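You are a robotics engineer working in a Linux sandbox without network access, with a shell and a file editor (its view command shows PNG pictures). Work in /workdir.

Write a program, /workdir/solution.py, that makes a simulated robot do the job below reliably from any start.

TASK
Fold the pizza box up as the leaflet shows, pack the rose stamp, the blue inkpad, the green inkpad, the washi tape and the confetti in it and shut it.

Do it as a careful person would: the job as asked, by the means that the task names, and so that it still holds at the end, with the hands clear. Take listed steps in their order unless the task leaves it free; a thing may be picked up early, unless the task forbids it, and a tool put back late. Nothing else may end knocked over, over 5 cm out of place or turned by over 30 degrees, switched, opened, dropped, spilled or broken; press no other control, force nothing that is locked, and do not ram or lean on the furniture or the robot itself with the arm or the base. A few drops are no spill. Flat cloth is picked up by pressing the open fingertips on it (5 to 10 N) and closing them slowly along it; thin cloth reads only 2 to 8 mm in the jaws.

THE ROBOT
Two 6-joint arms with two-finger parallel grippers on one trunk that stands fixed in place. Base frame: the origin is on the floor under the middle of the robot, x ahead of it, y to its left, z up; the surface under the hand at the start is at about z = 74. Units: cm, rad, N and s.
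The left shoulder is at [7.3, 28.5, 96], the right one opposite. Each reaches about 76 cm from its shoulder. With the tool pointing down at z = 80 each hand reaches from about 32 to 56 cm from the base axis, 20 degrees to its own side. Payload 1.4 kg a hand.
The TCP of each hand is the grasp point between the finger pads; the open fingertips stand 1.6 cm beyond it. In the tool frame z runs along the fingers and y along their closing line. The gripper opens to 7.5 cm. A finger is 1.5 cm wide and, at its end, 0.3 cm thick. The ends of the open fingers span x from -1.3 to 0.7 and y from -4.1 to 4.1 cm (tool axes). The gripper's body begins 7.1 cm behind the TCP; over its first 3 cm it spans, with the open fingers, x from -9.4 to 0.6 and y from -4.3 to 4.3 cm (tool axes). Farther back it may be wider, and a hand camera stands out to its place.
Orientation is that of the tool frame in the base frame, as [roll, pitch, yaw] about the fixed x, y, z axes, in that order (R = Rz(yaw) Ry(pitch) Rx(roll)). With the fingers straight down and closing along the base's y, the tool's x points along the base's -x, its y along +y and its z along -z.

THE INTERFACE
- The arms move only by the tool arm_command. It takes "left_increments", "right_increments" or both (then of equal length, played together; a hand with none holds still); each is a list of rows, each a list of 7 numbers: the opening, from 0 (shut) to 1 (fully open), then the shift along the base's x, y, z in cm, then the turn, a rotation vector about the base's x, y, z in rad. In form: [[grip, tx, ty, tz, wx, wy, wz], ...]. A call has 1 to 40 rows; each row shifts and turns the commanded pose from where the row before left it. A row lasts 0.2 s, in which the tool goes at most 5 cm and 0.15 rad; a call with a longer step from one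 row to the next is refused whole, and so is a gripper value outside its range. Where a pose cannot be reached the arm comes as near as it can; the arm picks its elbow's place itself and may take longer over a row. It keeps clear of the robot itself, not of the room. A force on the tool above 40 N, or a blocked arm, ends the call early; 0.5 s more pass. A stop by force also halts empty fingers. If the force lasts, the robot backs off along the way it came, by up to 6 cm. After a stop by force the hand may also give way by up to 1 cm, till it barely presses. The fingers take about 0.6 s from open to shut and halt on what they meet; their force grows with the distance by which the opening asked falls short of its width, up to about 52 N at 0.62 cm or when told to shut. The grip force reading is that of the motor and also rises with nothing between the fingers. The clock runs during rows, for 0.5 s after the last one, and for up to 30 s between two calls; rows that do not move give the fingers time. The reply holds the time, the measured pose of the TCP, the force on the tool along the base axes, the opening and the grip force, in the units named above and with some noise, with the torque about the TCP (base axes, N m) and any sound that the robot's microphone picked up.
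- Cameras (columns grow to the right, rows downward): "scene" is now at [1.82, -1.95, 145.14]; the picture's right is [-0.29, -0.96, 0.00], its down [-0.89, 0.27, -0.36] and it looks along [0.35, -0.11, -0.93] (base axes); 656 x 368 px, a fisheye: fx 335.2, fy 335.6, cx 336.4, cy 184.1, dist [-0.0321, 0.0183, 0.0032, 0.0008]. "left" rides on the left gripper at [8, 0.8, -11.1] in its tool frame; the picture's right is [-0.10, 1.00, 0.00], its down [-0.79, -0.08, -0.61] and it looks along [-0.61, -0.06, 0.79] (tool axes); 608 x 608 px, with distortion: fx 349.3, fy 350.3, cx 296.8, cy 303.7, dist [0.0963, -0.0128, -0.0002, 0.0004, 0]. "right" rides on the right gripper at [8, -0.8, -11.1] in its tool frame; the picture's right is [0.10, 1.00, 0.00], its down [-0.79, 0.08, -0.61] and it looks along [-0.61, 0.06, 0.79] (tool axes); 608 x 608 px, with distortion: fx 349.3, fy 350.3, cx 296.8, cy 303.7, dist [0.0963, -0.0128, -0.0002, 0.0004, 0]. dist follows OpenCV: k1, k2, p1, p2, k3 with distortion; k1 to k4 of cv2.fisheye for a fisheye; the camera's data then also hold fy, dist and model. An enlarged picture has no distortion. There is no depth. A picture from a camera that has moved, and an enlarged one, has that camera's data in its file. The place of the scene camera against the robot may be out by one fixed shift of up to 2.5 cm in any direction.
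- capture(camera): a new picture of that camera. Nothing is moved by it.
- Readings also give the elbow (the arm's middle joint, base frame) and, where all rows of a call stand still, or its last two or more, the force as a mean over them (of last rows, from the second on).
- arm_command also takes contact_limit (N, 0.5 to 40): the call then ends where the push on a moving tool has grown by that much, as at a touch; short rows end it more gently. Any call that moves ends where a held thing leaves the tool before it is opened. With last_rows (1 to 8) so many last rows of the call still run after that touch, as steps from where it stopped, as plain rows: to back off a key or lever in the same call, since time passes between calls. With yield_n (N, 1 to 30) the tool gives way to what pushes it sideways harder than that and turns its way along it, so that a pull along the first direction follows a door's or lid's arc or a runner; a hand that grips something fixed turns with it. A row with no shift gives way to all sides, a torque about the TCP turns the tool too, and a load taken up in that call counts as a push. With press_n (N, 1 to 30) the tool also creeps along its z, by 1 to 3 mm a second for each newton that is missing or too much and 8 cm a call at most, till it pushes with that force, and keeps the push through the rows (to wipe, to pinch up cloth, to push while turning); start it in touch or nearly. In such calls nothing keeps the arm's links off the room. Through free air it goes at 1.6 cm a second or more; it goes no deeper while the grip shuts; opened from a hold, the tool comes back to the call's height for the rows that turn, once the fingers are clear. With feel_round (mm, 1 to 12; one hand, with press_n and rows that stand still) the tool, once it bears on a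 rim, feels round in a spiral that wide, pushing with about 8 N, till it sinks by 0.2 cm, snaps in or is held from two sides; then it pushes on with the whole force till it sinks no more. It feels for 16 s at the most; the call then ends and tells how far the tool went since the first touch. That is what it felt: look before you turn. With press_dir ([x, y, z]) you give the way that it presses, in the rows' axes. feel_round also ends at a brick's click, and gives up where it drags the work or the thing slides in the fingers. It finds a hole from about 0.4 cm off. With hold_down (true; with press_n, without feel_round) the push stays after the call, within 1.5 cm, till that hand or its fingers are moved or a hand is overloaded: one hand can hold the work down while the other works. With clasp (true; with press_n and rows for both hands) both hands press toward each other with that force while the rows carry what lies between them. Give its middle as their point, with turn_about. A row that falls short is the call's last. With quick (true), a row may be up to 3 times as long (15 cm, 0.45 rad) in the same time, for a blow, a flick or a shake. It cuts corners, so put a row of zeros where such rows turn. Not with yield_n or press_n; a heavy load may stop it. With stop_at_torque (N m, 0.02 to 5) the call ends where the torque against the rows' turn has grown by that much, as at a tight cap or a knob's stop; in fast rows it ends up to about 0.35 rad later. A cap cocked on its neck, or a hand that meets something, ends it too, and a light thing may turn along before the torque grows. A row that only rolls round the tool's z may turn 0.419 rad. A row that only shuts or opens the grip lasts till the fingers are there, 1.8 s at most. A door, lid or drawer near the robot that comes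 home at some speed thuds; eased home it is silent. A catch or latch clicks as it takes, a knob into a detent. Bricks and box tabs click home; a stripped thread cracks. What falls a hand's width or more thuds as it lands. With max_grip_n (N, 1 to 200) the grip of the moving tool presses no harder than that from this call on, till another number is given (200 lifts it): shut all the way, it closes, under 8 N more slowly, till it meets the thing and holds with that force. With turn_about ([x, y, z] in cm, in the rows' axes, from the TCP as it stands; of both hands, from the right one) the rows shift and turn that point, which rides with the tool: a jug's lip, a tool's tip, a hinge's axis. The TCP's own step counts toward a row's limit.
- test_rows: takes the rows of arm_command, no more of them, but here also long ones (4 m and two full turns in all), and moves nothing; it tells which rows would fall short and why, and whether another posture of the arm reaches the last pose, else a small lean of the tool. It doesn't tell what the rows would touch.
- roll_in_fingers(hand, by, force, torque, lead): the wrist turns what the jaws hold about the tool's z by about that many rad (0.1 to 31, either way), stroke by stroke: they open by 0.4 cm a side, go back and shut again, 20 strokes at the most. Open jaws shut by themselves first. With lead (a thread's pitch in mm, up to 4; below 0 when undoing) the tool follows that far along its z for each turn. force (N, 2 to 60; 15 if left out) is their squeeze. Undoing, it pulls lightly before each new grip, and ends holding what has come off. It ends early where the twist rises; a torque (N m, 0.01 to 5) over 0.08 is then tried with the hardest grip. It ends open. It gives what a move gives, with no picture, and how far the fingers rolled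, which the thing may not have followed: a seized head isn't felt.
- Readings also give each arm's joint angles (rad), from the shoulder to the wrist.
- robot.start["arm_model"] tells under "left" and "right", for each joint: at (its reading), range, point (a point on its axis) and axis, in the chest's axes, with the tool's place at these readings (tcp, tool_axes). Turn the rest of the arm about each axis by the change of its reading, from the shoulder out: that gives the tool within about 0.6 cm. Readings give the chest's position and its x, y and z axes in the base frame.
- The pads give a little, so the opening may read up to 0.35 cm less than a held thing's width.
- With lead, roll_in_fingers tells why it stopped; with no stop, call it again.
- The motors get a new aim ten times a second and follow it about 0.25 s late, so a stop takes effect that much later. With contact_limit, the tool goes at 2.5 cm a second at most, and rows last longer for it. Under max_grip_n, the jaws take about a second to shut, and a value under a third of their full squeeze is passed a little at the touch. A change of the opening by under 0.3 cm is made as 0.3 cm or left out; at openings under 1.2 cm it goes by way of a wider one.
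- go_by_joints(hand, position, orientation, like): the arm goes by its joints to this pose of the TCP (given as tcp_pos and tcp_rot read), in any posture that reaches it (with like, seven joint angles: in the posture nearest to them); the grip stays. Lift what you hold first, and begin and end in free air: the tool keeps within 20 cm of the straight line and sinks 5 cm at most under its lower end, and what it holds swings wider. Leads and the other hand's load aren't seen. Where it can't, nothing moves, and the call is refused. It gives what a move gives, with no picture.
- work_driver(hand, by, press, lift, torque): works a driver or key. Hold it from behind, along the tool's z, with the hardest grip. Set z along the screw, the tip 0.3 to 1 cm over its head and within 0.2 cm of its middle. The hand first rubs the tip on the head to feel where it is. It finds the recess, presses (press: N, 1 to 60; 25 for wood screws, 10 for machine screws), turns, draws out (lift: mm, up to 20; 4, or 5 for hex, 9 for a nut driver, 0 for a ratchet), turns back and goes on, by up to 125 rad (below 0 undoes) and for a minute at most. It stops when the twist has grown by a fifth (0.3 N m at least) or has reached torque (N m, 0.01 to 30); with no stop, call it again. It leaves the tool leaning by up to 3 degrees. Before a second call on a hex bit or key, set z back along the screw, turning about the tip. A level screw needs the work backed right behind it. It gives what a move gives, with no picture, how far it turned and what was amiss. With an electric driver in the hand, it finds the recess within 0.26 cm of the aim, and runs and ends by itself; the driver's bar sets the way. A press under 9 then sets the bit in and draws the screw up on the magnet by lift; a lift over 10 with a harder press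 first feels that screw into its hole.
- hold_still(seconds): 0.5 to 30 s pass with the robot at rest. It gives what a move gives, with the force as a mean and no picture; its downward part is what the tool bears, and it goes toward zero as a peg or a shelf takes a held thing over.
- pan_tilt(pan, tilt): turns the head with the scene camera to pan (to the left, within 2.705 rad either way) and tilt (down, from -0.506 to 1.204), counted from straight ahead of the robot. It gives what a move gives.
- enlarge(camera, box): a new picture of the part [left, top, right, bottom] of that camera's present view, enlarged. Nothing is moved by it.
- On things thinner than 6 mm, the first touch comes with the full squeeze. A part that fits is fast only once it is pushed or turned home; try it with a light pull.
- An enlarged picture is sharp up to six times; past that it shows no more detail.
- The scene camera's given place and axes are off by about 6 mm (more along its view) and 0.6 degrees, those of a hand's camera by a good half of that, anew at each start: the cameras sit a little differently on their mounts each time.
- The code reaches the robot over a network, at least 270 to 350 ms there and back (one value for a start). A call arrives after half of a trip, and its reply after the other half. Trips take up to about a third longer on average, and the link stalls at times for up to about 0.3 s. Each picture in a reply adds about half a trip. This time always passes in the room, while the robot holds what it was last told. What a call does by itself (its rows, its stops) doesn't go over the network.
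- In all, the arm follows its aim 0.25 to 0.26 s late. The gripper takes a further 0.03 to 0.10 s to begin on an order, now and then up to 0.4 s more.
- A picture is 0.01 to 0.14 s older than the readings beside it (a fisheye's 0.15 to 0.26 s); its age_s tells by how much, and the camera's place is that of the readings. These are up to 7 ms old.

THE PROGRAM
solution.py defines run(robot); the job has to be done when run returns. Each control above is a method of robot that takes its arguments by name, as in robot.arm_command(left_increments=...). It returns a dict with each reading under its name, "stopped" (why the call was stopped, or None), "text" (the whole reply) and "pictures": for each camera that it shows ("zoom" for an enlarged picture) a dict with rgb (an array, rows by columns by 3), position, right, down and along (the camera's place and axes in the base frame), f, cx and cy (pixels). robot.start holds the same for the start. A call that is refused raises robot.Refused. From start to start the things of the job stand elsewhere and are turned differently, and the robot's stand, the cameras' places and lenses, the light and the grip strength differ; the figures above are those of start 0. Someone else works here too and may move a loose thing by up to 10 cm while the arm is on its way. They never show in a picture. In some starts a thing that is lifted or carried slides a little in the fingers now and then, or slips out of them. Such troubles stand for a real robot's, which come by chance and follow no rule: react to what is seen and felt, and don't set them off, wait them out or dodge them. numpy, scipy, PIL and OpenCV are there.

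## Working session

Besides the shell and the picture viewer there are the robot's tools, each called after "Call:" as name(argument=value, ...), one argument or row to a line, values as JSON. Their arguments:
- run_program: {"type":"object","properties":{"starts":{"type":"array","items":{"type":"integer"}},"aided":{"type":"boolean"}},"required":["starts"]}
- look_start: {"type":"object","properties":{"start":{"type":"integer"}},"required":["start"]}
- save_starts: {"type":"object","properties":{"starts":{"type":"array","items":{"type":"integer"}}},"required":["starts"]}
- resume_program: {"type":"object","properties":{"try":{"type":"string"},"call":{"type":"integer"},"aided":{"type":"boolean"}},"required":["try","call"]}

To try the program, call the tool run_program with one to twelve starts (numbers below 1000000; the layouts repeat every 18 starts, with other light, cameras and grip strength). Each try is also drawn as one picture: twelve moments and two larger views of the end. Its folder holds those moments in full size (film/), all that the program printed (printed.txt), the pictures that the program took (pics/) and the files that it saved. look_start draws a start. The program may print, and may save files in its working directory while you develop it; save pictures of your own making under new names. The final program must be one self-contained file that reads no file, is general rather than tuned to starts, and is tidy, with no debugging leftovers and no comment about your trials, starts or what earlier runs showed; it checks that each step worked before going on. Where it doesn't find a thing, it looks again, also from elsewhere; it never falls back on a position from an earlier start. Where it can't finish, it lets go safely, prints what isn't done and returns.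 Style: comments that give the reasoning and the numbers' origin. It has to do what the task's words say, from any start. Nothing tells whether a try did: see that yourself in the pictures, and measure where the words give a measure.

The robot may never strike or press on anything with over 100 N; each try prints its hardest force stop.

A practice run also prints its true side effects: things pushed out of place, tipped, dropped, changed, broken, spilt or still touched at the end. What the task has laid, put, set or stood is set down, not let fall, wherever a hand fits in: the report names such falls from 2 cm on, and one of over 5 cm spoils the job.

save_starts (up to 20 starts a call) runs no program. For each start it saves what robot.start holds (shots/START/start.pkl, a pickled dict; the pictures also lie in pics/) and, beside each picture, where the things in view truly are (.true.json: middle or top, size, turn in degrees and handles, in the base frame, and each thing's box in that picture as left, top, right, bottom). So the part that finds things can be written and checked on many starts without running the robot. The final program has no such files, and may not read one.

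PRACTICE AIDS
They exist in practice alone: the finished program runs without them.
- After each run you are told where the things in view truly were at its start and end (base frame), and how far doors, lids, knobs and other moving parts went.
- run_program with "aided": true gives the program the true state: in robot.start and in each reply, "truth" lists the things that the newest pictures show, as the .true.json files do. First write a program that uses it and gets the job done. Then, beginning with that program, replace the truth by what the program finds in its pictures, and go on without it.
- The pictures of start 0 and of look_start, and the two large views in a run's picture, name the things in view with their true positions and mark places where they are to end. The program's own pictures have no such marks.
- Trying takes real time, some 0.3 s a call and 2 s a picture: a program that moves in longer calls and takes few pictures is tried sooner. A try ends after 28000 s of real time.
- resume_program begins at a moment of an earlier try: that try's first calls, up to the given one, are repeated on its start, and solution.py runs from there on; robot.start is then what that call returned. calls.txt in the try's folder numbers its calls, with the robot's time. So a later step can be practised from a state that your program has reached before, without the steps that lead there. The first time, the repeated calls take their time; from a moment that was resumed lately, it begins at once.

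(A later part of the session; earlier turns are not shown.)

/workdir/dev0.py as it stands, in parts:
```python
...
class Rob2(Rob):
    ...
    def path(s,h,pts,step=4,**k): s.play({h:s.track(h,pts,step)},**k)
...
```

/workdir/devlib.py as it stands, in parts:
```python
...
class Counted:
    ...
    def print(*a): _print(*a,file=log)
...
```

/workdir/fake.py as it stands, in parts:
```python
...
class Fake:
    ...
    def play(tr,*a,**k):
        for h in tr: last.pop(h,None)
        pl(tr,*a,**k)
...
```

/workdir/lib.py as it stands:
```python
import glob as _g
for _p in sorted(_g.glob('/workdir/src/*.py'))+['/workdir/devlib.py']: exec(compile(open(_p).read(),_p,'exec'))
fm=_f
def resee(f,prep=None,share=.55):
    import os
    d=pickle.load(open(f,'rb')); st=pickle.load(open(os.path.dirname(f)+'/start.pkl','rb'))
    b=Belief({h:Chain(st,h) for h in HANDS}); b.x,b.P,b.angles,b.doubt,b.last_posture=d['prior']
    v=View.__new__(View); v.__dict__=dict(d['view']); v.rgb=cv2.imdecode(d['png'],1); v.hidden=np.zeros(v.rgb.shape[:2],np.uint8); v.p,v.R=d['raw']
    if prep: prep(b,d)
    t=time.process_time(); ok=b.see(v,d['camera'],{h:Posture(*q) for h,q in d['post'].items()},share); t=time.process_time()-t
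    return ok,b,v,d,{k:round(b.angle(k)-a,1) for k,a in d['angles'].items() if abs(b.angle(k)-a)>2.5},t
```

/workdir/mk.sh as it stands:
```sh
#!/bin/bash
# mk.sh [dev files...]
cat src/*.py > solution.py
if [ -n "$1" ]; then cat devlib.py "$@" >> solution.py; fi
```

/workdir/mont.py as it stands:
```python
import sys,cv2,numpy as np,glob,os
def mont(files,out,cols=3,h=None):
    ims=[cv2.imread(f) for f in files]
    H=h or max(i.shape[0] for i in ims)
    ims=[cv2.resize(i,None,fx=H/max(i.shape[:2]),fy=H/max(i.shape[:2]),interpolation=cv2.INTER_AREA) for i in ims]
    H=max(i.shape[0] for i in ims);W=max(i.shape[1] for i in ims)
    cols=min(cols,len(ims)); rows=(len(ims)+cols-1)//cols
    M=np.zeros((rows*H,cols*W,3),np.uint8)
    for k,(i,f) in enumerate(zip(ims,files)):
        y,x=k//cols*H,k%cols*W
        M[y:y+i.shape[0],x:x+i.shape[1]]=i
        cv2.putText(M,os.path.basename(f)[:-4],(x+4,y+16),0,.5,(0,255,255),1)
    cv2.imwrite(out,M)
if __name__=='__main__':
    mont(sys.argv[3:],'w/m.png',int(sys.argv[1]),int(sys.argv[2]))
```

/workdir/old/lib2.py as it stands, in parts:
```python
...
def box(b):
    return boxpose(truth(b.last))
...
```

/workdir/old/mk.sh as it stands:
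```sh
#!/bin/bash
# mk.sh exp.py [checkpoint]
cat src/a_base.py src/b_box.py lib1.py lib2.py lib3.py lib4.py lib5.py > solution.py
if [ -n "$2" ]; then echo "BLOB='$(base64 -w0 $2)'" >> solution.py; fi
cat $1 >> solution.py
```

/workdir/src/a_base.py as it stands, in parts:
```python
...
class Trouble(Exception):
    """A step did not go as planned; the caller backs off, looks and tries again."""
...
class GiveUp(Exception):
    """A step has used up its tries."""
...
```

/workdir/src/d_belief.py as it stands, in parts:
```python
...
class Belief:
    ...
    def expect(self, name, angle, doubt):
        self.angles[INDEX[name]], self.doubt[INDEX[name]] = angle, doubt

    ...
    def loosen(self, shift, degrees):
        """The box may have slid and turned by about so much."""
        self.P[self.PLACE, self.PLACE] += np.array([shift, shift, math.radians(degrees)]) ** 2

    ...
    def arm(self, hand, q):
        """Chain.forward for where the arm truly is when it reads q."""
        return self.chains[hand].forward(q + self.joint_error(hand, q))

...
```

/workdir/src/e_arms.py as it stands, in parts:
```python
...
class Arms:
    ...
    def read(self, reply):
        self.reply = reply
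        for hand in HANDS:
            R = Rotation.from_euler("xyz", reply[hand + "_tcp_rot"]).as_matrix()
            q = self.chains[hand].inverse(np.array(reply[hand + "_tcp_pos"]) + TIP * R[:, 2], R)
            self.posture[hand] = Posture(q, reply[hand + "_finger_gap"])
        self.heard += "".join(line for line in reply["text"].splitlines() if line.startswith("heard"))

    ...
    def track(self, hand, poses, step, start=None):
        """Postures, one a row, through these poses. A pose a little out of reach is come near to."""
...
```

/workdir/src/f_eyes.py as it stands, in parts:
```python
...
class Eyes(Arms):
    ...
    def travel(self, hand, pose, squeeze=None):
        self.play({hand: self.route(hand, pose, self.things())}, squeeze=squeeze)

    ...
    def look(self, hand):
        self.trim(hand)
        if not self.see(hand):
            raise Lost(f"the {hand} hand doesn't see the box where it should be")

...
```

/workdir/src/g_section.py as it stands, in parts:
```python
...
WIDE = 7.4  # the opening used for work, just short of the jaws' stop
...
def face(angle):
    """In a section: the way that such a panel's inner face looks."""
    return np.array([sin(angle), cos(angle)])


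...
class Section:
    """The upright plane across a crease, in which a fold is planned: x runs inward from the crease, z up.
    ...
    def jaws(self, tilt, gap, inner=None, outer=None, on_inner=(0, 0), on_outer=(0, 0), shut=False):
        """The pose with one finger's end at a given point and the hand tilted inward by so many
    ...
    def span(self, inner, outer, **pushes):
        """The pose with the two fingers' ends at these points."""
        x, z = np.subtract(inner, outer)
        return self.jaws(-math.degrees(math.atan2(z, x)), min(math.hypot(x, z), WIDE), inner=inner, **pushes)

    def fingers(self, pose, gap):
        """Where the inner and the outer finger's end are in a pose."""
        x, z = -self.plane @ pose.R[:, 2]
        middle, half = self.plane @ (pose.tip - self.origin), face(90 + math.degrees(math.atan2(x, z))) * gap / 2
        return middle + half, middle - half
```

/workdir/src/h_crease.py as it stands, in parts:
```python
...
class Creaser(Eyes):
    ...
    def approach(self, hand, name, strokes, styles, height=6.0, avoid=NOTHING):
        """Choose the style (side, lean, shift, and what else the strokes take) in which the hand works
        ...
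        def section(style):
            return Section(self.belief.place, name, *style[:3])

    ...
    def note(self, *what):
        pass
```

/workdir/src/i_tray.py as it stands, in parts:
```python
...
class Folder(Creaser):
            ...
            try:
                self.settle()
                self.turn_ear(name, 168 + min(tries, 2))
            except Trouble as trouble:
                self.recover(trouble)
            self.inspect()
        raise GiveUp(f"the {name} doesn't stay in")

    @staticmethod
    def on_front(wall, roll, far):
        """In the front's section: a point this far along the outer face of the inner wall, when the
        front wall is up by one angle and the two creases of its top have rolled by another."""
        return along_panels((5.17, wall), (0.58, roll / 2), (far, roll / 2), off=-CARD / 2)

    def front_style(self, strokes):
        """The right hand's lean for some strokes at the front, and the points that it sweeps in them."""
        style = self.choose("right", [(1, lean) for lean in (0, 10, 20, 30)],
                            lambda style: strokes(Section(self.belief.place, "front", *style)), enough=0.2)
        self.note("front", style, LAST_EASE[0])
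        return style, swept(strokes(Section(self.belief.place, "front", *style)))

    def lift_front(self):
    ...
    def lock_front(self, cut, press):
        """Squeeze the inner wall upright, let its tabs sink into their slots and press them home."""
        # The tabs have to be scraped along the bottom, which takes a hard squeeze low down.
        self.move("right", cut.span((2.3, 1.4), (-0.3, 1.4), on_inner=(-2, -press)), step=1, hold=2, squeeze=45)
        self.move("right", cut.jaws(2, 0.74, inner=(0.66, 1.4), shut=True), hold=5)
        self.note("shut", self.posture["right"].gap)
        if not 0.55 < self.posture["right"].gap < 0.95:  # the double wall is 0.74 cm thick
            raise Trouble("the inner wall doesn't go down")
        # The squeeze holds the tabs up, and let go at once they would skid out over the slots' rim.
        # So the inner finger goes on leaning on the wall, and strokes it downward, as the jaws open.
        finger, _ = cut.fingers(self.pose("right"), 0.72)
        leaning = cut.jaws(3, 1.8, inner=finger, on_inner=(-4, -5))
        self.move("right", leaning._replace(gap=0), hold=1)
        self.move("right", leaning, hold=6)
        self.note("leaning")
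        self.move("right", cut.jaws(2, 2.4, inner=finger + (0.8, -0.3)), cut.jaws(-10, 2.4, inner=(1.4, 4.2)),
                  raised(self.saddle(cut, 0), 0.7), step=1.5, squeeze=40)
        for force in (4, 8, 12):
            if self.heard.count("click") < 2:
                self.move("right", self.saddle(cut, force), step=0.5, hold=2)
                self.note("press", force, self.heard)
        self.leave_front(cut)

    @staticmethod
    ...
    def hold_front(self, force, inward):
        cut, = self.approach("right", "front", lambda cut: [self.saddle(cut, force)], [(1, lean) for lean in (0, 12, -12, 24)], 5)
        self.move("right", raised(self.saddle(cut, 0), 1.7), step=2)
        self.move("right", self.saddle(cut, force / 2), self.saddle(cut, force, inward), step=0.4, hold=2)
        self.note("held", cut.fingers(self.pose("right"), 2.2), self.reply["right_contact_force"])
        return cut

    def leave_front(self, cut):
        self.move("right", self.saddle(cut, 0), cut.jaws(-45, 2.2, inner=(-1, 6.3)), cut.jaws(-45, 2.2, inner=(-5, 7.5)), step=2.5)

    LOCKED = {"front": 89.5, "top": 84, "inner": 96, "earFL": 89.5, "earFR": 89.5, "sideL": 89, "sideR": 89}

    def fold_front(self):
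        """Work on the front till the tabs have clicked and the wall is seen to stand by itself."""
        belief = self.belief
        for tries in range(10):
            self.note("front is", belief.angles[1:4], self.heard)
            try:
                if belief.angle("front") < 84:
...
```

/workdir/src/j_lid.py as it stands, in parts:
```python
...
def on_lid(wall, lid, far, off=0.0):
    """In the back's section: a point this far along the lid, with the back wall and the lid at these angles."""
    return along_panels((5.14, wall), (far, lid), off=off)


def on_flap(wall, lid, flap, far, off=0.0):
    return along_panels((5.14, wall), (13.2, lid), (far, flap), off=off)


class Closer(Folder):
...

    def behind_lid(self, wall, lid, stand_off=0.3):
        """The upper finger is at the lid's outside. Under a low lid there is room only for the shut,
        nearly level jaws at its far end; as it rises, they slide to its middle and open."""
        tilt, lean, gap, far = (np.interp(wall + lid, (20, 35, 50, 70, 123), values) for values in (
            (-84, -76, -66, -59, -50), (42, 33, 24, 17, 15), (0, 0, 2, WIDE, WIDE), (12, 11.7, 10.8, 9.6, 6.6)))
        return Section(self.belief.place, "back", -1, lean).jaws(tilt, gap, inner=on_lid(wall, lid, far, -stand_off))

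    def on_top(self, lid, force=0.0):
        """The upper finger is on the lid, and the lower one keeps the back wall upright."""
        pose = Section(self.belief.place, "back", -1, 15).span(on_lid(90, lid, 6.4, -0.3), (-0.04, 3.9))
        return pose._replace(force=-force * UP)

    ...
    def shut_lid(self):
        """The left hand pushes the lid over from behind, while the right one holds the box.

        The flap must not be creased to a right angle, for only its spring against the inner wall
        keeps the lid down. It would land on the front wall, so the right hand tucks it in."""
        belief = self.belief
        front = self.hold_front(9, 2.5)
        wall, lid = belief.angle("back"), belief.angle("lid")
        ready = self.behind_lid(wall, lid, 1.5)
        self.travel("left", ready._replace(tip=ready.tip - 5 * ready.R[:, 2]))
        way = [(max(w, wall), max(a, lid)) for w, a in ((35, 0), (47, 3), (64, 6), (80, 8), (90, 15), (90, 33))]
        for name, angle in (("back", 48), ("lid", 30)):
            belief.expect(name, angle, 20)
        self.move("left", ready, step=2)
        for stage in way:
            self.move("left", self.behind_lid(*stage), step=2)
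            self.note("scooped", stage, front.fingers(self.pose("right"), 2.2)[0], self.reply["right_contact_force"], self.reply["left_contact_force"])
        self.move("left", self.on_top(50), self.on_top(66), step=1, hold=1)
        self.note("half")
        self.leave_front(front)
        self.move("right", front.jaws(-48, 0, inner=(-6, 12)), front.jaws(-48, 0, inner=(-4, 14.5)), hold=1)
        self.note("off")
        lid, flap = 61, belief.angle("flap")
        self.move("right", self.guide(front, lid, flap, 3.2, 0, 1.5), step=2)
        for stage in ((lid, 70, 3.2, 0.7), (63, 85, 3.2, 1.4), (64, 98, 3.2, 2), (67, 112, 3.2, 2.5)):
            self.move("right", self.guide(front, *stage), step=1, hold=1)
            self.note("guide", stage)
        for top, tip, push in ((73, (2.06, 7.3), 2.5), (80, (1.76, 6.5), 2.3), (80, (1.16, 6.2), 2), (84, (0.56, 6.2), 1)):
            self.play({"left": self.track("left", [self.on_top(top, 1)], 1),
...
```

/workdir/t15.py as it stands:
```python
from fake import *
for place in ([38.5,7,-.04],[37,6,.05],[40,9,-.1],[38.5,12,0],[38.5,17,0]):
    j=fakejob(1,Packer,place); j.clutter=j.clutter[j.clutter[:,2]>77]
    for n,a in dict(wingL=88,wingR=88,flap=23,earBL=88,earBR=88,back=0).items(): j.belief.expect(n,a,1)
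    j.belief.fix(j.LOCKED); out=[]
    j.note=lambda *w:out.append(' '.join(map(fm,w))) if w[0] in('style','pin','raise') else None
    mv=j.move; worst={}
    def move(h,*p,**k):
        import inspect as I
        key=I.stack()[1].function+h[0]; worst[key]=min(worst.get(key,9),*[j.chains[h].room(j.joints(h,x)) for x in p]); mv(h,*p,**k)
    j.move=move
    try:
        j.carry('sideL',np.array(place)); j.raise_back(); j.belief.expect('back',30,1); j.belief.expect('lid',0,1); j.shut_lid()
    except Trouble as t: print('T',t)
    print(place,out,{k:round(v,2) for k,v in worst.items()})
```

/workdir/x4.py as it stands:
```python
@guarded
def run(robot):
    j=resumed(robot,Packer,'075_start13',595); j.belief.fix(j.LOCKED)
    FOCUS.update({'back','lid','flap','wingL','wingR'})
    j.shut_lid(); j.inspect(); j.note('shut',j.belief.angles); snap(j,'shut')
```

```bash
cd /workdir && cat runs/076_start13/log.txt
```

```text
1292/598 style front [1 0] 0.31 | flap=43 wingL=88 lid=-0 wingR=92 back=29 [38.9 7.4 -2] z74.1
1303/602 held [[1.15 3.91] [-0.57 2.55]] [-0.6 0.5 7.2] | flap=43 wingL=88 lid=-0 wingR=92 back=29 [38.9 7.3 -2] z74.1
1310/605 scooped [35 1.91] [1.15 3.89] [0.7 0.1 7.6] [0.3 0.1 -1.7] | flap=43 wingL=88 lid=-0 wingR=92 back=29 [38.9 7.3 -2] z74.1
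1312/606 scooped [47 3] [1.15 3.88] [-0.2 0.2 6.6] [1.4 1.9 -0.6] | flap=43 wingL=88 lid=2 wingR=92 back=29 [38.9 7.3 -2] z74.1
1313/607 scooped [64 6] [1.14 3.88] [0.8 0 6.9] [-2.4 -0.1 1.1] | flap=42 wingL=88 lid=5 wingR=92 back=29 [38.9 7.3 -2] z74.1
1314/608 scooped [80 8] [1.14 3.87] [0 0.7 7.5] [0.9 1.9 -0.4] | flap=42 wingL=88 lid=6 wingR=92 back=81 [38.9 7.3 -2] z74.2
1315/609 scooped [90 15] [1.08 3.8] [-0.8 0.4 6.1] [3 2.2 -1.4] | flap=42 wingL=88 lid=10 wingR=92 back=90 [38.9 7.3 -2] z74.3
1318/611 scooped [90 33] [0.03 2.13] [-0.2 0 2.3] [-0.6 1.3 0.5] | flap=42 wingL=88 lid=5 wingR=92 back=90 [38.7 6 0] z75.9
1320/612 half | flap=42 wingL=88 lid=31 wingR=92 back=91 [39.3 4.2 -5] z75.7
1324/614 off | flap=42 wingL=88 lid=31 wingR=92 back=49 [39.3 1.7 -3] z91.8
1327/616 guide [61 70 3.2 0.7] | flap=42 wingL=88 lid=31 wingR=92 back=49 [39.5 5.9 -3] z87
1328/617 guide [63 85 3.2 1.4] | flap=42 wingL=88 lid=31 wingR=92 back=49 [39.6 6.4 -3] z86.2
1329/618 guide [64 98 3.2 2] | flap=42 wingL=88 lid=31 wingR=92 back=49 [39.6 6.7 -3] z85.9
1331/619 guide [67 112 3.2 2.5] | flap=42 wingL=88 lid=31 wingR=92 back=50 [39.6 7.2 -3] z85.3
1332/620 tuck 73 [2.06 7.3] | flap=42 wingL=88 lid=31 wingR=92 back=51 [39.6 7.5 -3] z85.2
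1333/621 tuck 80 [1.76 6.5] | flap=42 wingL=88 lid=31 wingR=92 back=51 [39.7 7 -3] z84.5
1334/622 tuck 80 [1.16 6.2] | flap=42 wingL=88 lid=31 wingR=92 back=51 [39.7 6.8 -3] z84.5
1336/623 tuck 84 [0.56 6.2] | flap=42 wingL=88 lid=31 wingR=92 back=51 [39.5 5.7 -3] z83.9
1340/625 pressed | flap=42 wingL=88 lid=31 wingR=92 back=51 [39.2 0.9 -3] z89.1
   see#2 scene False [10 224]  [-6.7 16.1 10.1]
   see#3 scene False [5 215]  [10 18.1 45.1]
   see#4 scene False [11 220]  [10 17.7 40.1]
   see#5 scene False [12 210]  [9.6 18.1 -134.9]
Traceback (most recent call last):
  File "solution.py", line 2212, in run
    try: f(robot)
         ~^^^^^^^
  File "solution.py", line 2222, in run
    j.shut_lid(); j.inspect(); j.note('shut',j.belief.angles); snap(j,'shut')
                  ~~~~~~~~~^^
  File "solution.py", line 2198, in _dinspect
    _inspect(s); b=s.belief
    ~~~~~~~~^^^
  File "solution.py", line 1086, in inspect
    self.survey()
    ~~~~~~~~~~~^^
  File "solution.py", line 1079, in survey
    raise GiveUp("the box can't be found")
<run_path>.GiveUp: the box can't be found
```

View /workdir/runs/076_start13/film.png

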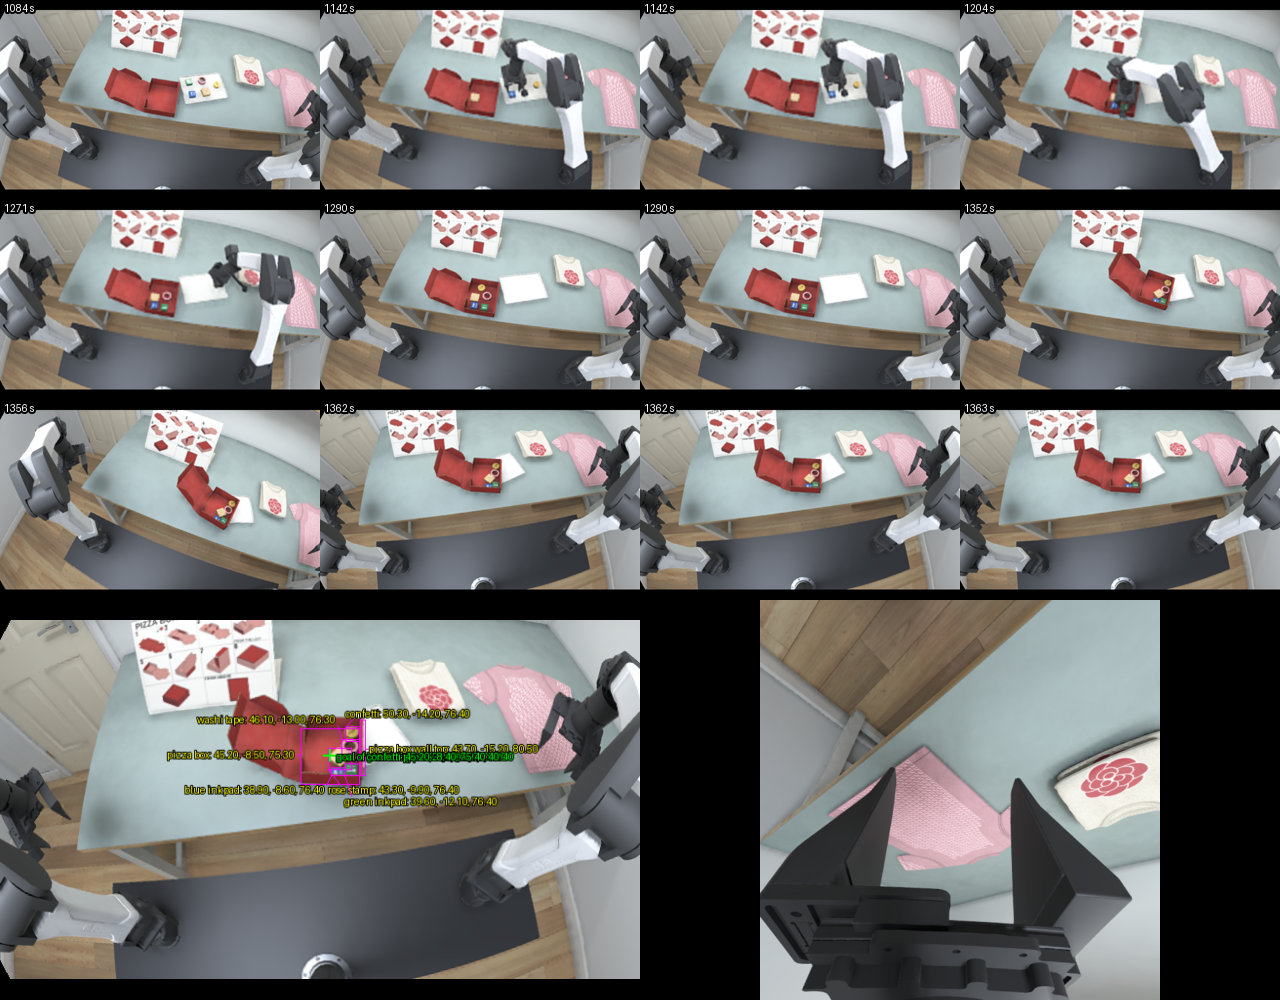

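```bash
cd /workdir && ls runs/076_start13/film runs/076_start13/pics; ls old
```

```text
runs/076_start13/film:
00_1084s.png
01_1142s.png
02_1142s.png
03_1204s.png
04_1271s.png
05_1290s.png
06_1290s.png
07_1352s.png
08_1356s.png
09_1362s.png
10_1362s.png
11_1363s.png

runs/076_start13/pics:
662_zoom.json
662_zoom.png
663_scene.json
663_scene.png
665_zoom.json
665_zoom.png
667_right.json
667_right.png
695_zoom.json
695_zoom.png
699_scene.json
699_scene.png
700_zoom.json
700_zoom.png
703_scene.json
703_scene.png
704_zoom.json
704_zoom.png
707_scene.json
707_scene.png
708_zoom.json
708_zoom.png
an1.py
an10.py
an11.py
an12.py
an2.py
an3.py
an4.py
an5.py
an6.py
an7.py
an8.py
an9.py
e1.py
e10.py
e11.py
e12.py
e13.py
e14.py
e15.py
e16.py
e17.py
e18.py
e19.py
e2.py
e20.py
e21.py
e22.py
e23.py
e24.py
e25.py
e26.py
e27.py
e28.py
e29.py
e3.py
e30.py
e31.py
e32.py
e33.py
e4.py
e5.py
e6.py
e7.py
e8.py
e9.py
geo0.py
lastrun.sh
lib0.py
lib1.py
lib2.py
lib3.py
lib4.py
lib5.py
mk.sh
src0
view.txt
```

```bash
cd /workdir && python - <<'E'
def sub(f,a,b,c=1):
    s=open(f).read(); assert s.count(a)>=1,(f,a); open(f,'w').write(s.replace(a,b) if c==0 else s.replace(a,b,c))
import re
f='src/i_tray.py'
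s=open(f).read()
a=s.index('    @staticmethod\n    def saddle'); b=s.index('    LOCKED =')
s=s[:a]+'''    @staticmethod
    def saddle(cut, force):
        """The tilted, slightly open jaws sit on the front wall's top like a V and press it down."""
        return cut.jaws(-40, 2.2, inner=(1.1, 4.8), on_inner=(0, -force))

'''+s[b:]
s=s.replace('''        self.leave_front(cut)
''','''        self.move("right", self.saddle(cut, 0), cut.jaws(-45, 2.2, inner=(-1, 6.3)), cut.jaws(-45, 2.2, inner=(-5, 7.5)), step=2.5)
''')
open(f,'w').write(s)
f='src/j_lid.py'
s=open(f).read()
a=s.index('    def behind_lid'); b=s.index('    def on_top')
s=s[:a]+'''    def hold_front(self):
        """The right hand, lying low, sets one finger on the front wall and the other against it.

        A push on the upright lid would tip the box about its front edge. Only an inward push
        on that wall's top resists it, and the downward one keeps the box from sliding off."""
        def pose(cut, finger, push=(0, 0)):
            return cut.jaws(-62, 1.7, inner=np.array(finger), on_inner=push)

        top = np.array([0.45, 5.33])
        cut, = self.approach("right", "front", lambda cut: [pose(cut, top)], [(1, lean) for lean in (0, 12, -12, 24)], 3)
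        self.move("right", pose(cut, top + (-0.5, 0.9)), pose(cut, top + (0.1, 0.6)), step=1)
        self.move("right", pose(cut, top, (0, -5)), step=0.4, hold=2)
        finger = cut.fingers(self.pose("right"), 1.7)[0]
        self.note("held", finger, self.reply["right_contact_force"])
        if np.abs(finger - top).max() > 0.9:
            raise Trouble("the finger missed the front wall's top")
        self.move("right", pose(cut, finger, (4, -12)), step=0.4, hold=2)
        self.note("held", cut.fingers(self.pose("right"), 1.7)[0], self.reply["right_contact_force"])
        return cut, [pose(cut, finger + off) for off in ((0, 0), (-1, 0.8), (-5, 2))]

    def behind_lid(self, wall, lid, stand_off=0.3):
        """The upper finger is at the lid's outside. Under a low lid there is room only for the shut,
        nearly level jaws; as it rises they open. They push at its far end, which takes least force,
        till it leans over the box."""
        tilt, lean, gap, far = (np.interp(wall + lid, (20, 35, 50, 70, 110, 140), values) for values in (
            (-84, -76, -66, -59, -52, -50), (42, 33, 24, 17, 15, 15), (0, 0, 2, WIDE, WIDE, WIDE),
            (12, 11.8, 11.5, 11.2, 10.3, 6.4)))
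        return Section(self.belief.place, "back", -1, lean).jaws(tilt, gap, inner=on_lid(wall, lid, far, -stand_off))

'''+s[b:]
s=s.replace("front = self.hold_front(9, 2.5)","front, way_out = self.hold_front()")
s=s.replace("(80, 8), (90, 15), (90, 33))]","(80, 10), (90, 20), (90, 35))]").replace("fingers(self.pose(\"right\"), 2.2)","fingers(self.pose(\"right\"), 1.7)")
s=s.replace("        self.leave_front(front)\n","        if abs(front.fingers(self.pose('right'), 1.7)[0][1]-5)>1.2: raise GiveUp('tipped')\n        self.move(\"right\", *way_out, step=2)\n")
open(f,'w').write(s)
E
sed -i 's/j.carry(.sideL.,np.array(place)); j.raise_back(); //' t15.py; ./mk.sh x4.py; python t15.py
```

```text
[38.5, 7, -0.04] ['style front [1 0] 0.42'] {'hold_frontr': 0.58, 'shut_lidl': 0.12, 'shut_lidr': 0.52}
[37, 6, 0.05] ['style front [1 0] 0.42'] {'hold_frontr': 0.52, 'shut_lidl': 0.14, 'shut_lidr': 0.48}
[40, 9, -0.1] ['style front [1 0] 0.42'] {'hold_frontr': 0.64, 'shut_lidl': 0.12, 'shut_lidr': 0.58}
[38.5, 12, 0] ['style front [1 0] 0.42'] {'hold_frontr': 0.62, 'shut_lidl': 0.14, 'shut_lidr': 0.56}
[38.5, 17, 0] ['style front [1 0] 0.42'] {'hold_frontr': 0.69, 'shut_lidl': 0.2, 'shut_lidr': 0.63}
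```

Call:
resume_program(
  try="075_start13",
  call=595,
  aided=true,
)

```text
start 13: the program ran to its end; ended at 1365 s after 46 calls; force stops 0; side effects: none; picture: runs/077_start13/film.png
truly, at the start (base frame, cm): pizza box middle [52.3, 23.0, 74.1], turned -2.0 degrees; rose stamp middle [45.7, -13.5, 75.4], turned 23.0 degrees; pizza box inside top [52.3, 23.1, 74.2], turned -2.0 degrees; blue inkpad middle [43.4, -6.7, 75.3], turned 14.0 degrees; green inkpad middle [50.2, -4.6, 75.3], turned 21.0 degrees; washi tape middle [52.5, -11.4, 75.3], turned 18.0 degrees; confetti middle [51.2, -19.4, 75.4], turned 18.0 degrees; pizza box left front ear middle [41.3, 13.7, 74.1], turned to -0.0 degrees (shut 90.0, open 0.0); pizza box left side middle [41.6, 23.3, 74.1], turned to -0.0 degrees (shut 90.0, open 0.0); pizza box front wall middle [52.0, 13.3, 74.1], turned to -0.0 degrees (shut 90.0, open 0.0); pizza box wall top middle [51.9, 10.5, 74.1], turned to -0.0 degrees (shut 90.0, open 0.0); pizza box left back ear middle [42.0, 32.9, 74.1], turned to 0.0 degrees (shut 90.0, open 0.0); pizza box inner wall middle [51.8, 7.6, 74.1], turned to -0.0 degrees (shut 90.0, open 0.0); pizza box back wall middle [52.7, 32.6, 74.1], turned to -0.0 degrees (shut 90.0, open 0.0); pizza box left lid wing middle [43.3, 42.5, 74.1], turned to 0.0 degrees (shut 90.0, open 0.0); pizza box right front ear middle [62.6, 12.9, 74.1], turned to -0.0 degrees (shut 90.0, open 0.0)
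truly, at the end (base frame, cm): pizza box middle [39.1, 7.4, 74.1], turned -1.0 degrees; rose stamp middle [38.9, 10.9, 75.2], turned 88.0 degrees; pizza box inside top [39.1, 7.5, 74.2], turned -1.0 degrees; blue inkpad middle [34.7, 10.3, 75.2], turned -1.0 degrees; green inkpad middle [34.6, 5.5, 75.2], turned 89.0 degrees; washi tape middle [40.6, 5.2, 75.1], turned -14.0 degrees; confetti middle [44.7, 8.6, 75.2], turned -44.0 degrees; pizza box left lid wing middle [31.5, 15.0, 84.7], turned to 88.7 degrees (shut 90.0, open 0.0); pizza box lid flap middle [39.3, 14.7, 93.0], turned to 26.4 degrees (shut 90.0, open 0.0); pizza box lid middle [39.3, 16.8, 84.7], turned to 47.2 degrees (shut 90.0, open 0.0); pizza box left back ear middle [34.0, 14.3, 76.6], turned to 88.6 degrees (shut 90.0, open 0.0); pizza box back wall middle [39.3, 16.1, 76.1], turned to 50.5 degrees (shut 90.0, open 0.0); pizza box right lid wing middle [47.0, 14.6, 84.7], turned to 91.5 degrees (shut 90.0, open 0.0)
truly, parts that move: pizza box left front ear turns from 90 (shut) to 0 (open) degrees: -0 at the start, -0 to 90 on the way, 89.6 at the end; pizza box left side turns from 90 (shut) to 0 (open) degrees: -0 at the start, -0 to 90.8 on the way, 90.7 at the end; pizza box front wall turns from 90 (shut) to 0 (open) degrees: -0 at the start, -0 to 90.5 on the way, 89.5 at the end; pizza box wall top turns from 90 (shut) to 0 (open) degrees: -0 at the start, -0 to 83.8 on the way, 83.8 at the end; pizza box left back ear turns from 90 (shut) to 0 (open) degrees: 0 at the start, 0 to 91.7 on the way, 88.6 at the end; pizza box inner wall turns from 90 (shut) to 0 (open) degrees: -0 at the start, -0 to 95.4 on the way, 95.3 at the end; pizza box back wall turns from 90 (shut) to 0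 (open) degrees: -0 at the start, -0 to 90.6 on the way, 50.5 at the end; pizza box left lid wing turns from 90 (shut) to 0 (open) degrees: 0 at the start, 0 to 89 on the way, 88.7 at the end
```

```bash
cd /workdir && cat runs/077_start13/log.txt
```

```text
1292/598 style front [1 0] 0.14 | flap=43 wingL=88 lid=-0 wingR=92 back=29 [38.9 7.4 -2] z74.1
1303/602 held [0.46 5.15] [-0.5 -0.6 6.8] | flap=43 wingL=88 lid=-0 wingR=92 back=29 [38.9 7.5 -2] z74.1
1306/603 held [0.65 4.88] [0.6 -3 13] | flap=43 wingL=88 lid=-0 wingR=92 back=29 [38.9 7.5 -2] z74.1
1313/606 scooped [35 1.91] [0.66 4.88] [0.5 -3.1 12.5] [0.9 -0.8 -0.7] | flap=43 wingL=88 lid=-0 wingR=92 back=29 [38.9 7.5 -2] z74.1
1314/607 scooped [47 3] [0.66 4.88] [0.5 -2 11.7] [2.3 1.9 -2.8] | flap=43 wingL=88 lid=2 wingR=92 back=29 [38.9 7.5 -2] z74.1
1315/608 scooped [64 6] [0.67 4.88] [1.3 -1 12.7] [-2.4 -1.3 -0.2] | flap=43 wingL=88 lid=4 wingR=92 back=29 [38.9 7.5 -1] z74.1
1317/609 scooped [80 10] [0.67 4.88] [0.2 -1.4 12.3] [1.5 1.7 -0.4] | flap=43 wingL=88 lid=6 wingR=92 back=29 [38.9 7.5 -1] z74.1
1318/610 scooped [90 20] [0.67 4.88] [0.4 -1.8 12.6] [1.1 1.6 -0.2] | flap=43 wingL=88 lid=18 wingR=92 back=90 [38.9 7.5 -1] z74.1
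1320/611 scooped [90 35] [0.67 4.88] [0.3 -1.9 12.4] [0.1 1.4 2.1] | flap=43 wingL=88 lid=32 wingR=92 back=90 [38.9 7.5 -1] z74.1
1322/612 half | flap=42 wingL=88 lid=51 wingR=92 back=91 [38.9 7.5 -2] z74.1
1326/614 off | flap=42 wingL=89 lid=51 wingR=92 back=90 [38.9 7.5 -2] z74.1
1328/616 guide [61 70 3.2 0.7] | flap=42 wingL=89 lid=51 wingR=92 back=90 [39 7.5 -2] z74.1
1330/617 guide [63 85 3.2 1.4] | flap=42 wingL=89 lid=51 wingR=92 back=90 [39 7.4 -2] z74.1
1331/618 guide [64 98 3.2 2] | flap=42 wingL=89 lid=51 wingR=92 back=90 [39 7.4 -2] z74.1
1332/619 guide [67 112 3.2 2.5] | flap=45 wingL=89 lid=50 wingR=92 back=90 [39 7.4 -2] z74.1
1334/620 tuck 73 [2.06 7.3] | flap=30 wingL=89 lid=64 wingR=92 back=84 [39.1 7.4 -1] z74.1
1335/621 tuck 80 [1.76 6.5] | flap=19 wingL=89 lid=69 wingR=92 back=85 [39.1 7.4 -1] z74.1
1336/622 tuck 80 [1.16 6.2] | flap=19 wingL=89 lid=70 wingR=92 back=85 [39.1 7.4 -1] z74.1
1337/623 tuck 84 [0.56 6.2] | flap=8 wingL=89 lid=69 wingR=92 back=90 [39.1 7.4 -1] z74.1
1342/625 pressed | flap=26 wingL=89 lid=88 wingR=92 back=90 [39.1 7.4 -1] z74.1
   see#2 scene False [136 200] {'flap': 60, 'lid': 46, 'back': 38} [-0.7 0.2 -0.9]
   see#3 scene False [12 182] {'flap': 60, 'lid': 46, 'back': 38} [-0.3 3.8 -50.9]
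   see#4 scene False [83 224] {'flap': 60, 'lid': 46, 'back': 38} [-1.1 3.4 -80.9]
   see#5 scene False [103 229] {'flap': 60, 'lid': 46, 'back': 38} [-1.1 2.6 -90.9]
Traceback (most recent call last):
  File "solution.py", line 2225, in run
    try: f(robot)
         ~^^^^^^^
  File "solution.py", line 2235, in run
    j.shut_lid(); j.inspect(); j.note('shut',j.belief.angles); snap(j,'shut')
                  ~~~~~~~~~^^
  File "solution.py", line 2211, in _dinspect
    _inspect(s); b=s.belief
    ~~~~~~~~^^^
  File "solution.py", line 1086, in inspect
    self.survey()
    ~~~~~~~~~~~^^
  File "solution.py", line 1079, in survey
    raise GiveUp("the box can't be found")
<run_path>.GiveUp: the box can't be found
```

```bash
cd /workdir && python - <<'E'
f='src/j_lid.py'
s=open(f).read()
a=s.index('    def on_top')
s=s[:a]+'''    def on_top(self, lid, force=1.5):
        """The upper finger presses on the lid, and the lower one keeps the back wall upright."""
        return Section(self.belief.place, "back", -1, 15).span(
            on_lid(90, lid, 6.4, -0.3), (-0.04, 3.9), on_inner=force * face(90 + min(lid, 90)))

    def swing_lid(self):
        """While the right hand holds the box, the left one pushes the lid up from behind, and over
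        till it bears down on the box and so holds that by itself."""
        belief = self.belief
        front, way_out = self.hold_front()
        holding = self.pose("right").tip
        wall, lid = belief.angle("back"), belief.angle("lid")
        ready = self.behind_lid(wall, lid, 1.5)
        self.travel("left", ready._replace(tip=ready.tip - 5 * ready.R[:, 2]))
        self.move("left", ready, step=2)
        stages = ((35, 0), (47, 3), (64, 6), (80, 10), (90, 20), (90, 35))
        way = [self.behind_lid(max(w, wall), max(a, lid)) for w, a in stages] + [self.on_top(50), self.on_top(66)]
        for name, angle in (("back", 48), ("lid", 30)):
            belief.expect(name, angle, 20)
        for count, pose in enumerate(way):
            self.move("left", pose, step=1.7)
            if np.linalg.norm(self.pose("right").tip - holding) > 0.8:
                self.move("left", *way[count::-1], ready, step=1.7)
                self.move("right", *way_out, step=2)
                raise Trouble("the box gives way under the hand that holds it")
        self.note("half")
        self.move("right", *way_out, step=2)

    def at_front(self, x, z, push=0.0):
        """The right hand's shut fingers, at this point of the front's section."""
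        return Section(self.belief.place, "front").jaws(-48, 0, inner=np.array([x, z]), on_inner=(push, 0))

    def watch(self, lid, flap, doubt):
        """The right hand looks at the lid, which the left one holds at about this angle."""
        self.move("right", self.at_front(-5.5, 13.5), hold=2)
        for name, angle, give in (("back", 89, 2), ("lid", lid, 7), ("flap", flap, doubt)):
            self.belief.expect(name, angle, give)
        self.belief.loosen(0.3, 1)
        self.look("right")
        self.note("watch", [self.belief.angle(n) for n in ("back", "lid", "flap")], self.belief.place)

    def tuck_flap(self):
        """Hold the lid ajar, bend the flap in with the right hand and lower the lid till the flap is
        behind the front wall. Gives the degrees by which the lid trails the soft left arm."""
        belief, lag = self.belief, 5.0
        for _ in range(3):
            # The flap's edge passes over the front wall only while the lid is short of 69 degrees.
            for _ in range(4):
                self.move("left", self.on_top(61 + lag), step=1)
                self.watch(61, max(belief.angle("flap"), 35), 10)
                lid = belief.angle("lid")
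                lag = np.clip(lag + 61 - lid, -8, 22)
                if abs(lid - 61) < 3:
                    break

            def guide(lid, flap, push, stand_off=0.35):
                x, z = on_flap(belief.angle("back"), lid, flap, 3.2, -stand_off)
                return self.at_front(14.12 - x, z, push)

            self.move("right", guide(lid, belief.angle("flap") - 8, 0, 3), guide(lid, belief.angle("flap"), 0, 1.2), step=2)
            for stage in ((lid, 70, 0.7), (lid + 2, 85, 1.4), (64, 98, 2), (67, 112, 2.5)):
                self.move("right", guide(*stage), step=1, hold=1)
                self.note("guide", stage)
            for lid, *finger in ((68, 2.05, 7.3, 2.5), (76, 1.75, 6.5, 2.3), (78, 1.15, 6.2, 2), (80, 0.55, 6.2, 1)):
                self.play({"left": self.track("left", [self.on_top(lid + lag)], 1),
                           "right": self.track("right", [self.at_front(*finger)], 1)}, hold=1)
                self.note("tuck", lid, finger)
            self.move("right", self.at_front(-2, 6.5), self.at_front(-5.5, 8), step=2)
            self.watch(80, 65, 20)
            if belief.angle("flap") > 75:
                return lag
        raise Trouble("the flap doesn't go in")

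    def shut_lid(self):
        """The flap must not be creased to a right angle, for only its spring against the inner wall
        keeps the lid down. It would land on the front wall, so it is tucked in on the way."""
        belief = self.belief
        self.swing_lid()
        lag = self.tuck_flap()
        self.move("left", self.on_top(85 + lag / 2, 3), self.on_top(90, 3), self.on_top(92, 10), step=0.7, hold=2)
        self.note("pressed")
        down, back = self.on_top(90, 0), Section(belief.place, "back").plane
        self.move("left", *[down._replace(tip=down.tip + way @ back) for way in np.array([(-0.7, 1.5), (-0.7, 6), (-6, 12)])], step=2)
        for name, angle in (("back", 88), ("lid", 93), ("flap", 86), ("wingL", 90), ("wingR", 90)):
            belief.expect(name, angle, 5)
        belief.loosen(0.7, 2)


'''
open(f,'w').write(s)
E
./mk.sh x4.py; python - <<'E'
import sys; sys.path.insert(0,'/workdir')
from fake import *
c=Section(np.array([40,10,0.]),'front'); print(c.plane,c.along); c=Section(np.array([40,10,0.]),'back',-1); print(c.plane,c.along)
E
```

```text
[[0. 1. 0.]
 [0. 0. 1.]] [-1.  0.  0.]
[[ 0. -1.  0.]
 [ 0.  0.  1.]] [-1. -0.  0.]
```

Call:
resume_program(
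  try="075_start13",
  call=595,
  aided=true,
)

```text
start 13: the program ran to its end; ended at 1389 s after 67 calls; force stops 0; side effects: kit box lid is still touched; picture: runs/078_start13/film.png
truly, at the start (base frame, cm): pizza box middle [52.3, 23.0, 74.1], turned -2.0 degrees; rose stamp middle [45.7, -13.5, 75.4], turned 23.0 degrees; pizza box inside top [52.3, 23.1, 74.2], turned -2.0 degrees; blue inkpad middle [43.4, -6.7, 75.3], turned 14.0 degrees; green inkpad middle [50.2, -4.6, 75.3], turned 21.0 degrees; washi tape middle [52.5, -11.4, 75.3], turned 18.0 degrees; confetti middle [51.2, -19.4, 75.4], turned 18.0 degrees; pizza box left front ear middle [41.3, 13.7, 74.1], turned to -0.0 degrees (shut 90.0, open 0.0); pizza box left side middle [41.6, 23.3, 74.1], turned to -0.0 degrees (shut 90.0, open 0.0); pizza box front wall middle [52.0, 13.3, 74.1], turned to -0.0 degrees (shut 90.0, open 0.0); pizza box wall top middle [51.9, 10.5, 74.1], turned to -0.0 degrees (shut 90.0, open 0.0); pizza box left back ear middle [42.0, 32.9, 74.1], turned to 0.0 degrees (shut 90.0, open 0.0); pizza box inner wall middle [51.8, 7.6, 74.1], turned to -0.0 degrees (shut 90.0, open 0.0); pizza box back wall middle [52.7, 32.6, 74.1], turned to -0.0 degrees (shut 90.0, open 0.0); pizza box left lid wing middle [43.3, 42.5, 74.1], turned to 0.0 degrees (shut 90.0, open 0.0); pizza box right front ear middle [62.6, 12.9, 74.1], turned to -0.0 degrees (shut 90.0, open 0.0)
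truly, at the end (base frame, cm): pizza box middle [39.7, 6.4, 74.1], turned -3.0 degrees; rose stamp middle [39.7, 9.9, 75.2], turned 86.0 degrees; pizza box inside top [39.7, 6.5, 74.2], turned -3.0 degrees; blue inkpad middle [35.4, 9.6, 75.2], turned -3.0 degrees; green inkpad middle [35.1, 4.8, 75.2], turned 87.0 degrees; washi tape middle [41.1, 4.2, 75.1], turned -16.0 degrees; confetti middle [45.3, 7.5, 75.2], turned -46.0 degrees; pizza box lid middle [39.7, 6.8, 79.5], turned to 87.3 degrees (shut 90.0, open 0.0); pizza box back wall middle [40.1, 13.4, 76.7], turned to 90.3 degrees (shut 90.0, open 0.0); pizza box left back ear middle [34.9, 13.5, 76.6], turned to 89.8 degrees (shut 90.0, open 0.0); pizza box right back ear middle [45.5, 12.8, 76.7], turned to 89.8 degrees (shut 90.0, open 0.0); pizza box left lid wing middle [32.0, 6.9, 77.6], turned to 88.6 degrees (shut 90.0, open 0.0); pizza box right lid wing middle [47.4, 5.9, 77.6], turned to 92.1 degrees (shut 90.0, open 0.0); pizza box left side middle [31.6, 6.9, 76.7], turned to 90.6 degrees (shut 90.0, open 0.0); pizza box right side middle [47.9, 5.9, 76.7], turned to 89.1 degrees (shut 90.0, open 0.0); pizza box lid flap middle [39.3, 0.2, 77.7], turned to 92.6 degrees (shut 90.0, open 0.0)
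truly, parts that move: pizza box left front ear turns from 90 (shut) to 0 (open) degrees: -0 at the start, -0 to 90 on the way, 89.6 at the end; pizza box left side turns from 90 (shut) to 0 (open) degrees: -0 at the start, -0 to 90.8 on the way, 90.6 at the end; pizza box front wall turns from 90 (shut) to 0 (open) degrees: -0 at the start, -0 to 90.5 on the way, 89.5 at the end; pizza box wall top turns from 90 (shut) to 0 (open) degrees: -0 at the start, -0 to 83.9 on the way, 83.9 at the end; pizza box left back ear turns from 90 (shut) to 0 (open) degrees: 0 at the start, 0 to 92.6 on the way, 89.8 at the end; pizza box inner wall turns from 90 (shut) to 0 (open) degrees: -0 at the start, -0 to 95.4 on the way, 95.3 at the end; pizza box back wall turns from 90 (shut) to 0 (open) degrees: -0 at the start, -0 to 90.6 on the way, 90.3 at the end; pizza box left lid wing turns from 90 (shut) to 0 (open) degrees: 0 at the start, 0 to 89 on the way, 88.6 at the end
```

```bash
cd /workdir && cat runs/078_start13/log.txt; python mont.py 3 500 runs/078_start13/see00[2-7].jpg
```

```text
1291/598 style front [1 0] 0.14 | flap=43 wingL=88 lid=-0 wingR=92 back=29 [38.9 7.4 -2] z74.1
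1302/602 held [0.31 5.18] [-0.6 -0.7 7.9] | flap=43 wingL=88 lid=-0 wingR=92 back=29 [38.9 7.4 -2] z74.1
1305/603 held [0.56 4.97] [-0.1 -1.5 11.4] | flap=43 wingL=88 lid=-0 wingR=92 back=29 [38.9 7.4 -2] z74.1
1322/613 half | flap=42 wingL=88 lid=52 wingR=92 back=91 [38.9 7.4 -2] z74.1
   see#2 right False [92 177] {'lid': 10, 'earBR': -6} [-0.5 0.2 0.1]
1327/617 watch [88.08 54.36 41.72] [38.46 7.64 -0.03] | flap=42 wingL=89 lid=52 wingR=92 back=90 [38.9 7.4 -2] z74.1
1331/620 watch [88.97 59.45 40.79] [38.44 7.51 -0.03] | flap=42 wingL=89 lid=58 wingR=92 back=90 [39 7.2 -2] z74.1
1335/622 guide [59.45 70 0.7] | flap=68 wingL=89 lid=59 wingR=92 back=90 [39 7.2 -2] z74.1
1337/623 guide [61.45 85 1.4] | flap=81 wingL=89 lid=61 wingR=92 back=90 [39 7.2 -2] z74.1
1338/624 guide [64 98 2] | flap=98 wingL=89 lid=62 wingR=92 back=90 [39 7.2 -2] z74.1
1339/625 guide [67 112 2.5] | flap=114 wingL=89 lid=58 wingR=92 back=90 [39 7.2 -2] z74.1
1341/626 tuck 68 [2.05 7.3 2.5] | flap=122 wingL=89 lid=64 wingR=92 back=90 [39.2 6.8 -3] z74.1
1342/627 tuck 76 [1.75 6.5 2.3] | flap=120 wingL=89 lid=73 wingR=92 back=90 [39.2 6.7 -3] z74.1
1344/628 tuck 78 [1.15 6.2 2] | flap=115 wingL=89 lid=77 wingR=92 back=88 [39.3 6.7 -3] z74.1
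1345/629 tuck 80 [0.55 6.2 1] | flap=99 wingL=89 lid=81 wingR=92 back=87 [39.3 6.7 -3] z74.1
   see#5 right True [107 153] {'lid': 11, 'flap': -28} [-0.3 0.3 0.2]
1348/632 watch [87.99 91.64 65.27] [38.98 7 -0.05] | flap=94 wingL=89 lid=81 wingR=92 back=87 [39.3 6.7 -3] z74.1
   see#6 right True [99 152] {'lid': -14, 'flap': -55} [-0.3 0.2 -0.5]
1352/635 watch [88.84 62.29 43.05] [38.97 6.88 -0.06] | flap=98 wingL=89 lid=77 wingR=92 back=90 [39.3 6.7 -3] z74.1
1356/637 guide [62.29 70 0.7] | flap=98 wingL=89 lid=77 wingR=92 back=90 [39.4 6.7 -3] z74.1
1358/638 guide [64.29 85 1.4] | flap=98 wingL=89 lid=77 wingR=92 back=90 [39.4 6.7 -3] z74.1
1359/639 guide [64 98 2] | flap=98 wingL=89 lid=77 wingR=92 back=90 [39.4 6.7 -3] z74.1
1360/640 guide [67 112 2.5] | flap=98 wingL=89 lid=77 wingR=92 back=90 [39.4 6.7 -3] z74.1
1362/641 tuck 68 [2.05 7.3 2.5] | flap=98 wingL=89 lid=77 wingR=92 back=90 [39.4 6.7 -3] z74.1
1363/642 tuck 76 [1.75 6.5 2.3] | flap=97 wingL=89 lid=81 wingR=92 back=90 [39.4 6.6 -3] z74.1
1364/643 tuck 78 [1.15 6.2 2] | flap=96 wingL=89 lid=82 wingR=92 back=90 [39.5 6.6 -3] z74.1
1366/644 tuck 80 [0.55 6.2 1] | flap=94 wingL=89 lid=86 wingR=92 back=90 [39.5 6.6 -3] z74.1
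   see#7 right True [124 153] {'flap': -34} [-0.1 0.2 -0.7]
1369/647 watch [88.63 88.64 59.38] [39.36 6.82 -0.06] | flap=94 wingL=89 lid=86 wingR=92 back=90 [39.5 6.6 -3] z74.1
   see#8 right True [99 138] {'lid': -24} [-0.1 0.2 -0.8]
1373/650 watch [89.22 61.98 66.81] [39.38 6.71 -0.07] | flap=94 wingL=89 lid=86 wingR=92 back=90 [39.5 6.5 -3] z74.1
1376/652 guide [61.98 70 0.7] | flap=94 wingL=89 lid=86 wingR=92 back=90 [39.6 6.5 -3] z74.1
1378/653 guide [63.98 85 1.4] | flap=94 wingL=89 lid=86 wingR=92 back=90 [39.6 6.5 -3] z74.1
1379/654 guide [64 98 2] | flap=94 wingL=89 lid=86 wingR=92 back=90 [39.6 6.5 -3] z74.1
1380/655 guide [67 112 2.5] | flap=94 wingL=89 lid=86 wingR=92 back=90 [39.6 6.5 -3] z74.1
1382/656 tuck 68 [2.05 7.3 2.5] | flap=94 wingL=89 lid=86 wingR=92 back=90 [39.6 6.5 -3] z74.1
1383/657 tuck 76 [1.75 6.5 2.3] | flap=94 wingL=89 lid=86 wingR=92 back=90 [39.7 6.4 -3] z74.1
1384/658 tuck 78 [1.15 6.2 2] | flap=94 wingL=89 lid=86 wingR=92 back=90 [39.7 6.4 -3] z74.1
1386/659 tuck 80 [0.55 6.2 1] | flap=93 wingL=89 lid=87 wingR=92 back=90 [39.7 6.4 -3] z74.1
   see#9 right True [128 150] {'flap': -30} [-0.1 0.3 -1]
1389/662 watch [88.67 89.74 62.88] [39.6 6.7 -0.07] | flap=93 wingL=89 lid=87 wingR=92 back=90 [39.7 6.4 -3] z74.1
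Traceback (most recent call last):
  File "solution.py", line 2262, in run
    try: f(robot)
         ~^^^^^^^
  File "solution.py", line 2272, in run
    j.shut_lid(); j.inspect(); j.note('shut',j.belief.angles); snap(j,'shut')
    ~~~~~~~~~~^^
  File "solution.py", line 1886, in shut_lid
    lag = self.tuck_flap()
  File "solution.py", line 1879, in tuck_flap
    raise Trouble("the flap doesn't go in")
<run_path>.Trouble: the flap doesn't go in
```

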